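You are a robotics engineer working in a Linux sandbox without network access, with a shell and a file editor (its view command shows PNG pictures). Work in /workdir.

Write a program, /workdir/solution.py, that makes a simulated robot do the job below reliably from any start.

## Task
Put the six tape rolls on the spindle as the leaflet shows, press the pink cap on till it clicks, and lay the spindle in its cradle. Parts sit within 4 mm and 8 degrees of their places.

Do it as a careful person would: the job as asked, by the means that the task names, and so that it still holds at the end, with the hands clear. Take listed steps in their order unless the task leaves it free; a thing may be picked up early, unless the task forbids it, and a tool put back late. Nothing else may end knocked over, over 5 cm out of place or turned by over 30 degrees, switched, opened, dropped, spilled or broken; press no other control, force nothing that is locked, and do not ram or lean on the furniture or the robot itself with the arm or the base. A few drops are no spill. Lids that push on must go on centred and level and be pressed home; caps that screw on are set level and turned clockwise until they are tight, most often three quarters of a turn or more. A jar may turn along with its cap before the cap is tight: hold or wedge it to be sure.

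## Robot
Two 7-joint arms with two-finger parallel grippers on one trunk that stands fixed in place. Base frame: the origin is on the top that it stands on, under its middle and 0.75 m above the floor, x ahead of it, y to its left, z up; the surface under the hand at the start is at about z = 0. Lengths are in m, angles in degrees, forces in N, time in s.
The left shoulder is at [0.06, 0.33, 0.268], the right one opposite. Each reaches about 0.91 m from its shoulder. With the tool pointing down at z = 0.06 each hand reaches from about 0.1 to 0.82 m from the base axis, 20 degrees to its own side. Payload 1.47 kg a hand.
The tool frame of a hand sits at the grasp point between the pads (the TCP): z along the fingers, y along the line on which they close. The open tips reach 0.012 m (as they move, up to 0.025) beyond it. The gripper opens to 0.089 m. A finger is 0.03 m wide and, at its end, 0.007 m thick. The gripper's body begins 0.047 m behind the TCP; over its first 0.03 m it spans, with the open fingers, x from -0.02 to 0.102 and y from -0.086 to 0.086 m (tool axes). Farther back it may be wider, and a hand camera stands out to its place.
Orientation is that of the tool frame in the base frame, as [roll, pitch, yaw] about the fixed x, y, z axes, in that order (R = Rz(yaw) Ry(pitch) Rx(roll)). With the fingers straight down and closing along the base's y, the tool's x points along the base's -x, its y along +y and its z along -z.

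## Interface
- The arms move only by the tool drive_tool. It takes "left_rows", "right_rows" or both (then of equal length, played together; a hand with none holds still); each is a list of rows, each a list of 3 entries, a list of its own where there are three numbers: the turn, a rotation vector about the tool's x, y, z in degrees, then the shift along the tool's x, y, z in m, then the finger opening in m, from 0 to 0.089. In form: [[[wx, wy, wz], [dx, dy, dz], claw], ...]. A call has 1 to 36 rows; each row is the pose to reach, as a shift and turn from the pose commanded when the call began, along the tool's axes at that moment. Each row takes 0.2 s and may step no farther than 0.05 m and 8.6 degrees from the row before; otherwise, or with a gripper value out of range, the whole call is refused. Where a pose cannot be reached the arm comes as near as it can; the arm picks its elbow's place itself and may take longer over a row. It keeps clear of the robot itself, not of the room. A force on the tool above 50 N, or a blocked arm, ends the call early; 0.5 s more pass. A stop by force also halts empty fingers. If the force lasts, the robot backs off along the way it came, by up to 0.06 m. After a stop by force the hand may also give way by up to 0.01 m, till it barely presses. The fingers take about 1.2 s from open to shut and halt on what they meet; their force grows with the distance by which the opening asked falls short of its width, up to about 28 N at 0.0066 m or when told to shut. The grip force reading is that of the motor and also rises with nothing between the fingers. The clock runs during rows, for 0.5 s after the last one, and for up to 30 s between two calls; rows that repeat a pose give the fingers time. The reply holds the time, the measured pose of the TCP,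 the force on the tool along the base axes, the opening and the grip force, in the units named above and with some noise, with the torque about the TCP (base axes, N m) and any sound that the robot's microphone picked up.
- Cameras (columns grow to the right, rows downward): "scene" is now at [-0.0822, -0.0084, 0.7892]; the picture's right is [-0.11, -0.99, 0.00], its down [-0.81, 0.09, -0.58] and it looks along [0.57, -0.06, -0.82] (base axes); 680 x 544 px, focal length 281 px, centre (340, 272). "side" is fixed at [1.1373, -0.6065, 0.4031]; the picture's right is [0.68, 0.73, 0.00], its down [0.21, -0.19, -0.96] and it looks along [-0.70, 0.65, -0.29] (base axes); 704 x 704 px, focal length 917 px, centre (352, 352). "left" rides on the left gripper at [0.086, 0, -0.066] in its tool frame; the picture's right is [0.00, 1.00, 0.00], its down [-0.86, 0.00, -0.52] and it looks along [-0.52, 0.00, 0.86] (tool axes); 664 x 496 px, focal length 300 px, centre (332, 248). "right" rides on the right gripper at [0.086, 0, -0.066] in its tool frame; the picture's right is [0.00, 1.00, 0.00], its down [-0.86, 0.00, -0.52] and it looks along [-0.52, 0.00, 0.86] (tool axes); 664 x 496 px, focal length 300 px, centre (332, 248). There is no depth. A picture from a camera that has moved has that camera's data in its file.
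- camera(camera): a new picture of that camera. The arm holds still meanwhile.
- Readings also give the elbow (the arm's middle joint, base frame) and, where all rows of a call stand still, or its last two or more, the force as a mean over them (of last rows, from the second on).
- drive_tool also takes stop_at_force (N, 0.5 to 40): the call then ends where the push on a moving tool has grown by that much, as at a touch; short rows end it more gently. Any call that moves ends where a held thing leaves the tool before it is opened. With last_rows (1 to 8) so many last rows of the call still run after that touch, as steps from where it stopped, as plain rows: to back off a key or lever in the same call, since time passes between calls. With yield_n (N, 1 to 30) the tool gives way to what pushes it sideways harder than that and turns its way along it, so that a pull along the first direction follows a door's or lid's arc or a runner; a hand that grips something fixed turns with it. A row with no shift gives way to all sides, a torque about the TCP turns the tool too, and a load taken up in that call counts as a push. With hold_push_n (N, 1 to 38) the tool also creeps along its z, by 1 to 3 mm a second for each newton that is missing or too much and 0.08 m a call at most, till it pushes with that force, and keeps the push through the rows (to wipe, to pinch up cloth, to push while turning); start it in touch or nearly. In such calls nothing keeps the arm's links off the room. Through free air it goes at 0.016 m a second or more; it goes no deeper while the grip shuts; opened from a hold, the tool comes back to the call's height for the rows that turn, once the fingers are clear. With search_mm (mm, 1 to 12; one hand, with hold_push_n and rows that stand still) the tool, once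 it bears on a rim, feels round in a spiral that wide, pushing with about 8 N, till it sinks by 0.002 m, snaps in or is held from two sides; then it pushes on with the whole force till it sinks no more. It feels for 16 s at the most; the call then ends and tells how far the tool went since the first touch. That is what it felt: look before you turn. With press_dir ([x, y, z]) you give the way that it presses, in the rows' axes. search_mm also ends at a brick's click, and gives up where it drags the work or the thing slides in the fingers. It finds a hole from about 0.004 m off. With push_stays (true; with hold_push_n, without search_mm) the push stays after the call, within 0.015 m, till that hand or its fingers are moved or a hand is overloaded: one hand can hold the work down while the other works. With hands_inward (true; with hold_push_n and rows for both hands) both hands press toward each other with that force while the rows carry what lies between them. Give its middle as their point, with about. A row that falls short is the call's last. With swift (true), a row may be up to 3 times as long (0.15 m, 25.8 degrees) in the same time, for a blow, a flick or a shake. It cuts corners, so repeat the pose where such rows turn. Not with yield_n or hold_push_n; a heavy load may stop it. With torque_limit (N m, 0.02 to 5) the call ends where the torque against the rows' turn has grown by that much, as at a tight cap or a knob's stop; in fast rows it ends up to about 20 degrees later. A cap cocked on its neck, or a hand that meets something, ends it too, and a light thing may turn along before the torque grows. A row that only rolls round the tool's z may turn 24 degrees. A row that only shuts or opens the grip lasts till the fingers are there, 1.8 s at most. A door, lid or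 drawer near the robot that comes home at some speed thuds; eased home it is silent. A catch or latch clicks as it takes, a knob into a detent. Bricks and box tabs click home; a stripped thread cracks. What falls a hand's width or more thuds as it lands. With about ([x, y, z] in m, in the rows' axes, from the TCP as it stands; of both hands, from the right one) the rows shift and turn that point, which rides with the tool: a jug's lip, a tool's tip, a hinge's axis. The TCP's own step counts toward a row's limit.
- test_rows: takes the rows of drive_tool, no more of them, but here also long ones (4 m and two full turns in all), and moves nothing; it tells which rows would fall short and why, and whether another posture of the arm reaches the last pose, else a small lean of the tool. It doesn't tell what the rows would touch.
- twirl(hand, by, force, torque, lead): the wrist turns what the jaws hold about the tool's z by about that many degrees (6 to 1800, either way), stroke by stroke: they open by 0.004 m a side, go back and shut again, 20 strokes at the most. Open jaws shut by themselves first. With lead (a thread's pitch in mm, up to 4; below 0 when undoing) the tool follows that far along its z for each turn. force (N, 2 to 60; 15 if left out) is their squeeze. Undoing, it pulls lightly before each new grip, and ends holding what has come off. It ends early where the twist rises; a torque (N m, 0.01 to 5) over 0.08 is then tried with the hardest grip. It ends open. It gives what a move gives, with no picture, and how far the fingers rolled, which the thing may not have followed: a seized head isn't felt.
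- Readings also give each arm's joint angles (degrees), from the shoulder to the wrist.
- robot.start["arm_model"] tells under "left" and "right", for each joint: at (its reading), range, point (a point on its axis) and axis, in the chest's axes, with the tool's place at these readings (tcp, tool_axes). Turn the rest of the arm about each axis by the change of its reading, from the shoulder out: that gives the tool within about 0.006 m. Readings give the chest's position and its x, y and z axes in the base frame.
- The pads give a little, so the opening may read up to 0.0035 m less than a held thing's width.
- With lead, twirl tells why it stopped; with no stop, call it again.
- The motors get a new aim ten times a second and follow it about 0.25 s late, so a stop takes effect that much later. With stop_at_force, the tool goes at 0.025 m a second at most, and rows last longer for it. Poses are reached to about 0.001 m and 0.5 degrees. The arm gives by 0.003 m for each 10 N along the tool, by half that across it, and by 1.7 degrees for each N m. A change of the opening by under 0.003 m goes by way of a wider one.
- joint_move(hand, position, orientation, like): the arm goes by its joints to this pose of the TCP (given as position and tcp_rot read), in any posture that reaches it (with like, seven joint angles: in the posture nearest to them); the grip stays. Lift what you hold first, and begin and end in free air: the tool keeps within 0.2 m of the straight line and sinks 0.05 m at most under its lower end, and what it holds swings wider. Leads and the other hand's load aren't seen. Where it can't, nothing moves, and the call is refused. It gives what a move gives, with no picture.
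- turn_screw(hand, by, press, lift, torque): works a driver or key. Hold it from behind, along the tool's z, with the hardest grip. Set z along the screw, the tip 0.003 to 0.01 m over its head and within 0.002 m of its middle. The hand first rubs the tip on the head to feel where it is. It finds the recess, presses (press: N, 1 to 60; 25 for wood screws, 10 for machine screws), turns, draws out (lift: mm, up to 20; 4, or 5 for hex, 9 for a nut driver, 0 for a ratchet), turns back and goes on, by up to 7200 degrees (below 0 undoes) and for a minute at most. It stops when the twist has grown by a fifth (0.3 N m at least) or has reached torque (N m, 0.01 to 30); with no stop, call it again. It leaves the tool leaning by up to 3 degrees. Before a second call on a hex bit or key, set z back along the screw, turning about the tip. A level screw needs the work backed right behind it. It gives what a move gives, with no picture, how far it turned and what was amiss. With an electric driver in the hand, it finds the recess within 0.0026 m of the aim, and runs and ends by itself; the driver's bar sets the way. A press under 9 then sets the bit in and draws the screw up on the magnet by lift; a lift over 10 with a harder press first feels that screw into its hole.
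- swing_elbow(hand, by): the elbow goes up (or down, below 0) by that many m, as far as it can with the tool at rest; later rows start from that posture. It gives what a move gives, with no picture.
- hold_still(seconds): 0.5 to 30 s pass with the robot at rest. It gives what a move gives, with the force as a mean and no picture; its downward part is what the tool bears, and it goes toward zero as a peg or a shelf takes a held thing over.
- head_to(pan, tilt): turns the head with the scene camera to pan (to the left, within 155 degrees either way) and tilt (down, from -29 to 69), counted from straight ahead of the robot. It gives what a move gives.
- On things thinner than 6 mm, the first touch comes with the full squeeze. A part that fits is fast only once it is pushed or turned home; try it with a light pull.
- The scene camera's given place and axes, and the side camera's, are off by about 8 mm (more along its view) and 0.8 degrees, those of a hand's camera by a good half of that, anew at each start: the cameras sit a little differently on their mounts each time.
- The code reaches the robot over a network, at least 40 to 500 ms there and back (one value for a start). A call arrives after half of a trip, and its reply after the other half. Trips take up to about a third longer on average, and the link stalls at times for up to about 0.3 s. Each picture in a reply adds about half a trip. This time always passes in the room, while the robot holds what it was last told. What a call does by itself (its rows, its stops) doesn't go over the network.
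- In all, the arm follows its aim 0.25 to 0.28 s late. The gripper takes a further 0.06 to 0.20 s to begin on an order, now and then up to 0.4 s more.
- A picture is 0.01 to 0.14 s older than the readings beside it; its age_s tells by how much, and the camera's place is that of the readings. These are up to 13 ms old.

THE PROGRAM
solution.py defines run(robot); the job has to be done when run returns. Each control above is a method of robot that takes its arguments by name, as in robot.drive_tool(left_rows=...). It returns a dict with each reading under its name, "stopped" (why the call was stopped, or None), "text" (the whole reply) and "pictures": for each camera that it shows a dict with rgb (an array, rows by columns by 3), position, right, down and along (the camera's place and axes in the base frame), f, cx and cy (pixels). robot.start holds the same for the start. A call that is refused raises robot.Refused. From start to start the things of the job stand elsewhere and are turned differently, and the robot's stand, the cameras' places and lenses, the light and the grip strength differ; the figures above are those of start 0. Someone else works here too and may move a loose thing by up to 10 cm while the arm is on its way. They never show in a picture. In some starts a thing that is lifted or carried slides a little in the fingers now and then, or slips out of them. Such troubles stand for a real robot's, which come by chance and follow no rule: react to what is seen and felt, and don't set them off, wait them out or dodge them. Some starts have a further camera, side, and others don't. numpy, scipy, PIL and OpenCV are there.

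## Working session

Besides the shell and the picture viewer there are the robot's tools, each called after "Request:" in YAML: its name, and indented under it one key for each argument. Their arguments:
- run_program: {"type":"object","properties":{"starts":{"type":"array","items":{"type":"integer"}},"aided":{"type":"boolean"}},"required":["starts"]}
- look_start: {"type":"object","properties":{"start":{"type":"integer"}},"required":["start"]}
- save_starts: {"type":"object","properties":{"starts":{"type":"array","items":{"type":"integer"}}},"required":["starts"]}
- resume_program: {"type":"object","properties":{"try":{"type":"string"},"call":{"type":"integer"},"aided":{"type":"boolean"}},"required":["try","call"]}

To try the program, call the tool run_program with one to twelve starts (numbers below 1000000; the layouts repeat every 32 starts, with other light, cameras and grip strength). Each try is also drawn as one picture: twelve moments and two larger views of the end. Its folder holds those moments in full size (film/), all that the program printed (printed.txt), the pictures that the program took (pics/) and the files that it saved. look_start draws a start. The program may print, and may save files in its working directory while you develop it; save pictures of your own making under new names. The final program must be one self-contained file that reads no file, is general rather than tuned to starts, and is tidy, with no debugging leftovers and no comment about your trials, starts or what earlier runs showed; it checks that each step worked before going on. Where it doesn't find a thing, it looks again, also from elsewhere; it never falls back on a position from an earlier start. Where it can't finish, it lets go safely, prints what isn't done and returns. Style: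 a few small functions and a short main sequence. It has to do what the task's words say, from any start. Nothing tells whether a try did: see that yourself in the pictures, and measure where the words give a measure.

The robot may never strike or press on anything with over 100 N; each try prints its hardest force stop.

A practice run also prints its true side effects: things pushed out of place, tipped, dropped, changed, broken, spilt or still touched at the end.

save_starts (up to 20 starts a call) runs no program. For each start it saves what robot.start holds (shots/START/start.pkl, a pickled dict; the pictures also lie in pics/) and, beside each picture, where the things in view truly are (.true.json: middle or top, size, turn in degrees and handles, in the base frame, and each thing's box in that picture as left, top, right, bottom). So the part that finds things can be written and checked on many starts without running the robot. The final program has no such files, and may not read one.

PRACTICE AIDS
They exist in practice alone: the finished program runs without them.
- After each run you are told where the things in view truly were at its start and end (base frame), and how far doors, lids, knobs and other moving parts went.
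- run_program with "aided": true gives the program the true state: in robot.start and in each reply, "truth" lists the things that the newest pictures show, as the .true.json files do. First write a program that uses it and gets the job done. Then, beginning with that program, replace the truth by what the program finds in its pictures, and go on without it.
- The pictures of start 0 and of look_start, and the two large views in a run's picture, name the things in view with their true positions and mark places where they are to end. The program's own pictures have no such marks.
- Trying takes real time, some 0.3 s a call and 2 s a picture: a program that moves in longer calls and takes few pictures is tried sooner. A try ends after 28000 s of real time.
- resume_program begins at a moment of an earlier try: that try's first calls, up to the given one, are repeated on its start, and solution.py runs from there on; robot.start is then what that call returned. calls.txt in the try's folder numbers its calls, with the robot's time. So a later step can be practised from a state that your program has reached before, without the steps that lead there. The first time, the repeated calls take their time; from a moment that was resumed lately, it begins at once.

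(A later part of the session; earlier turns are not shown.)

View /workdir/pics/m.png

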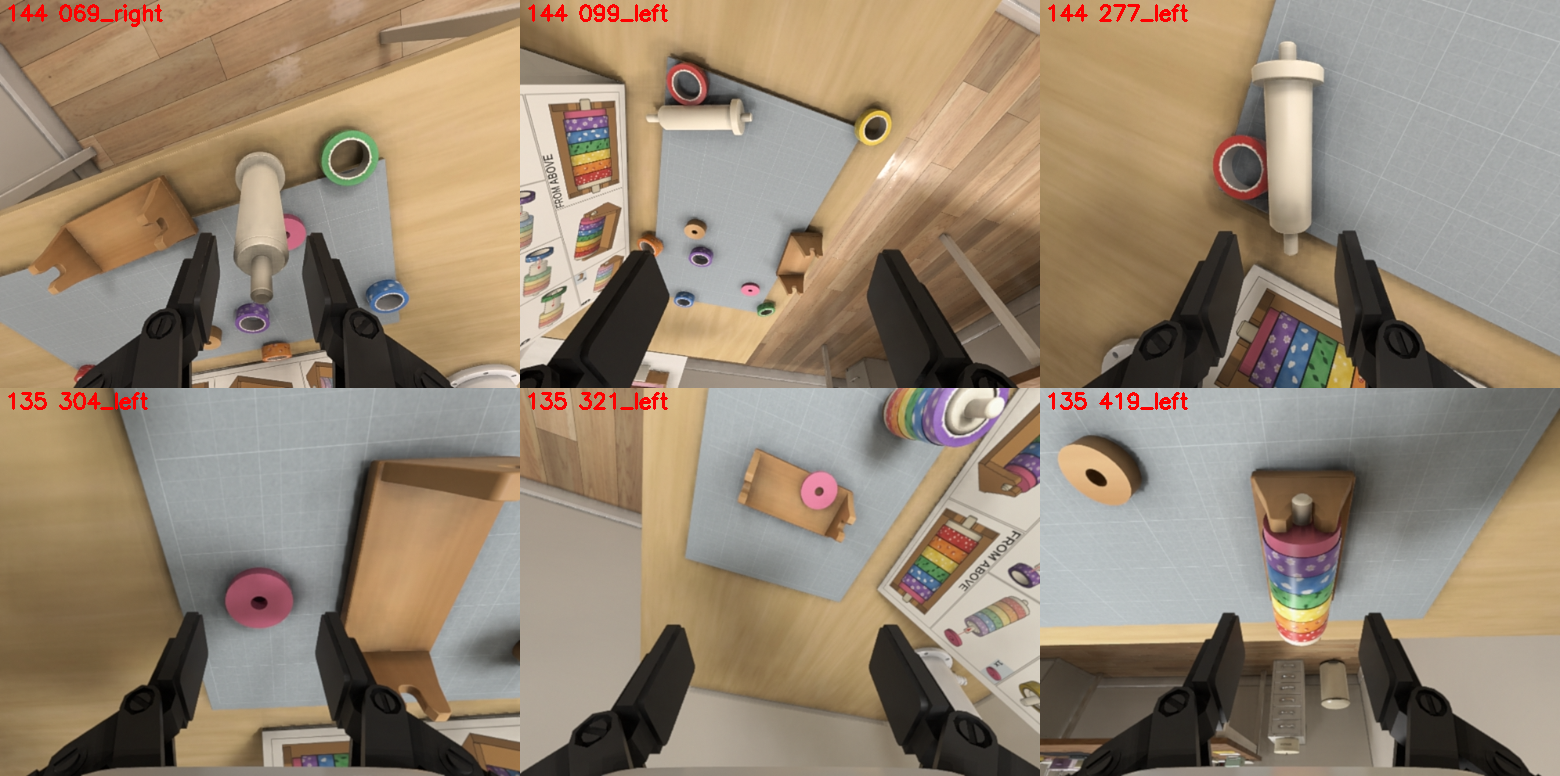

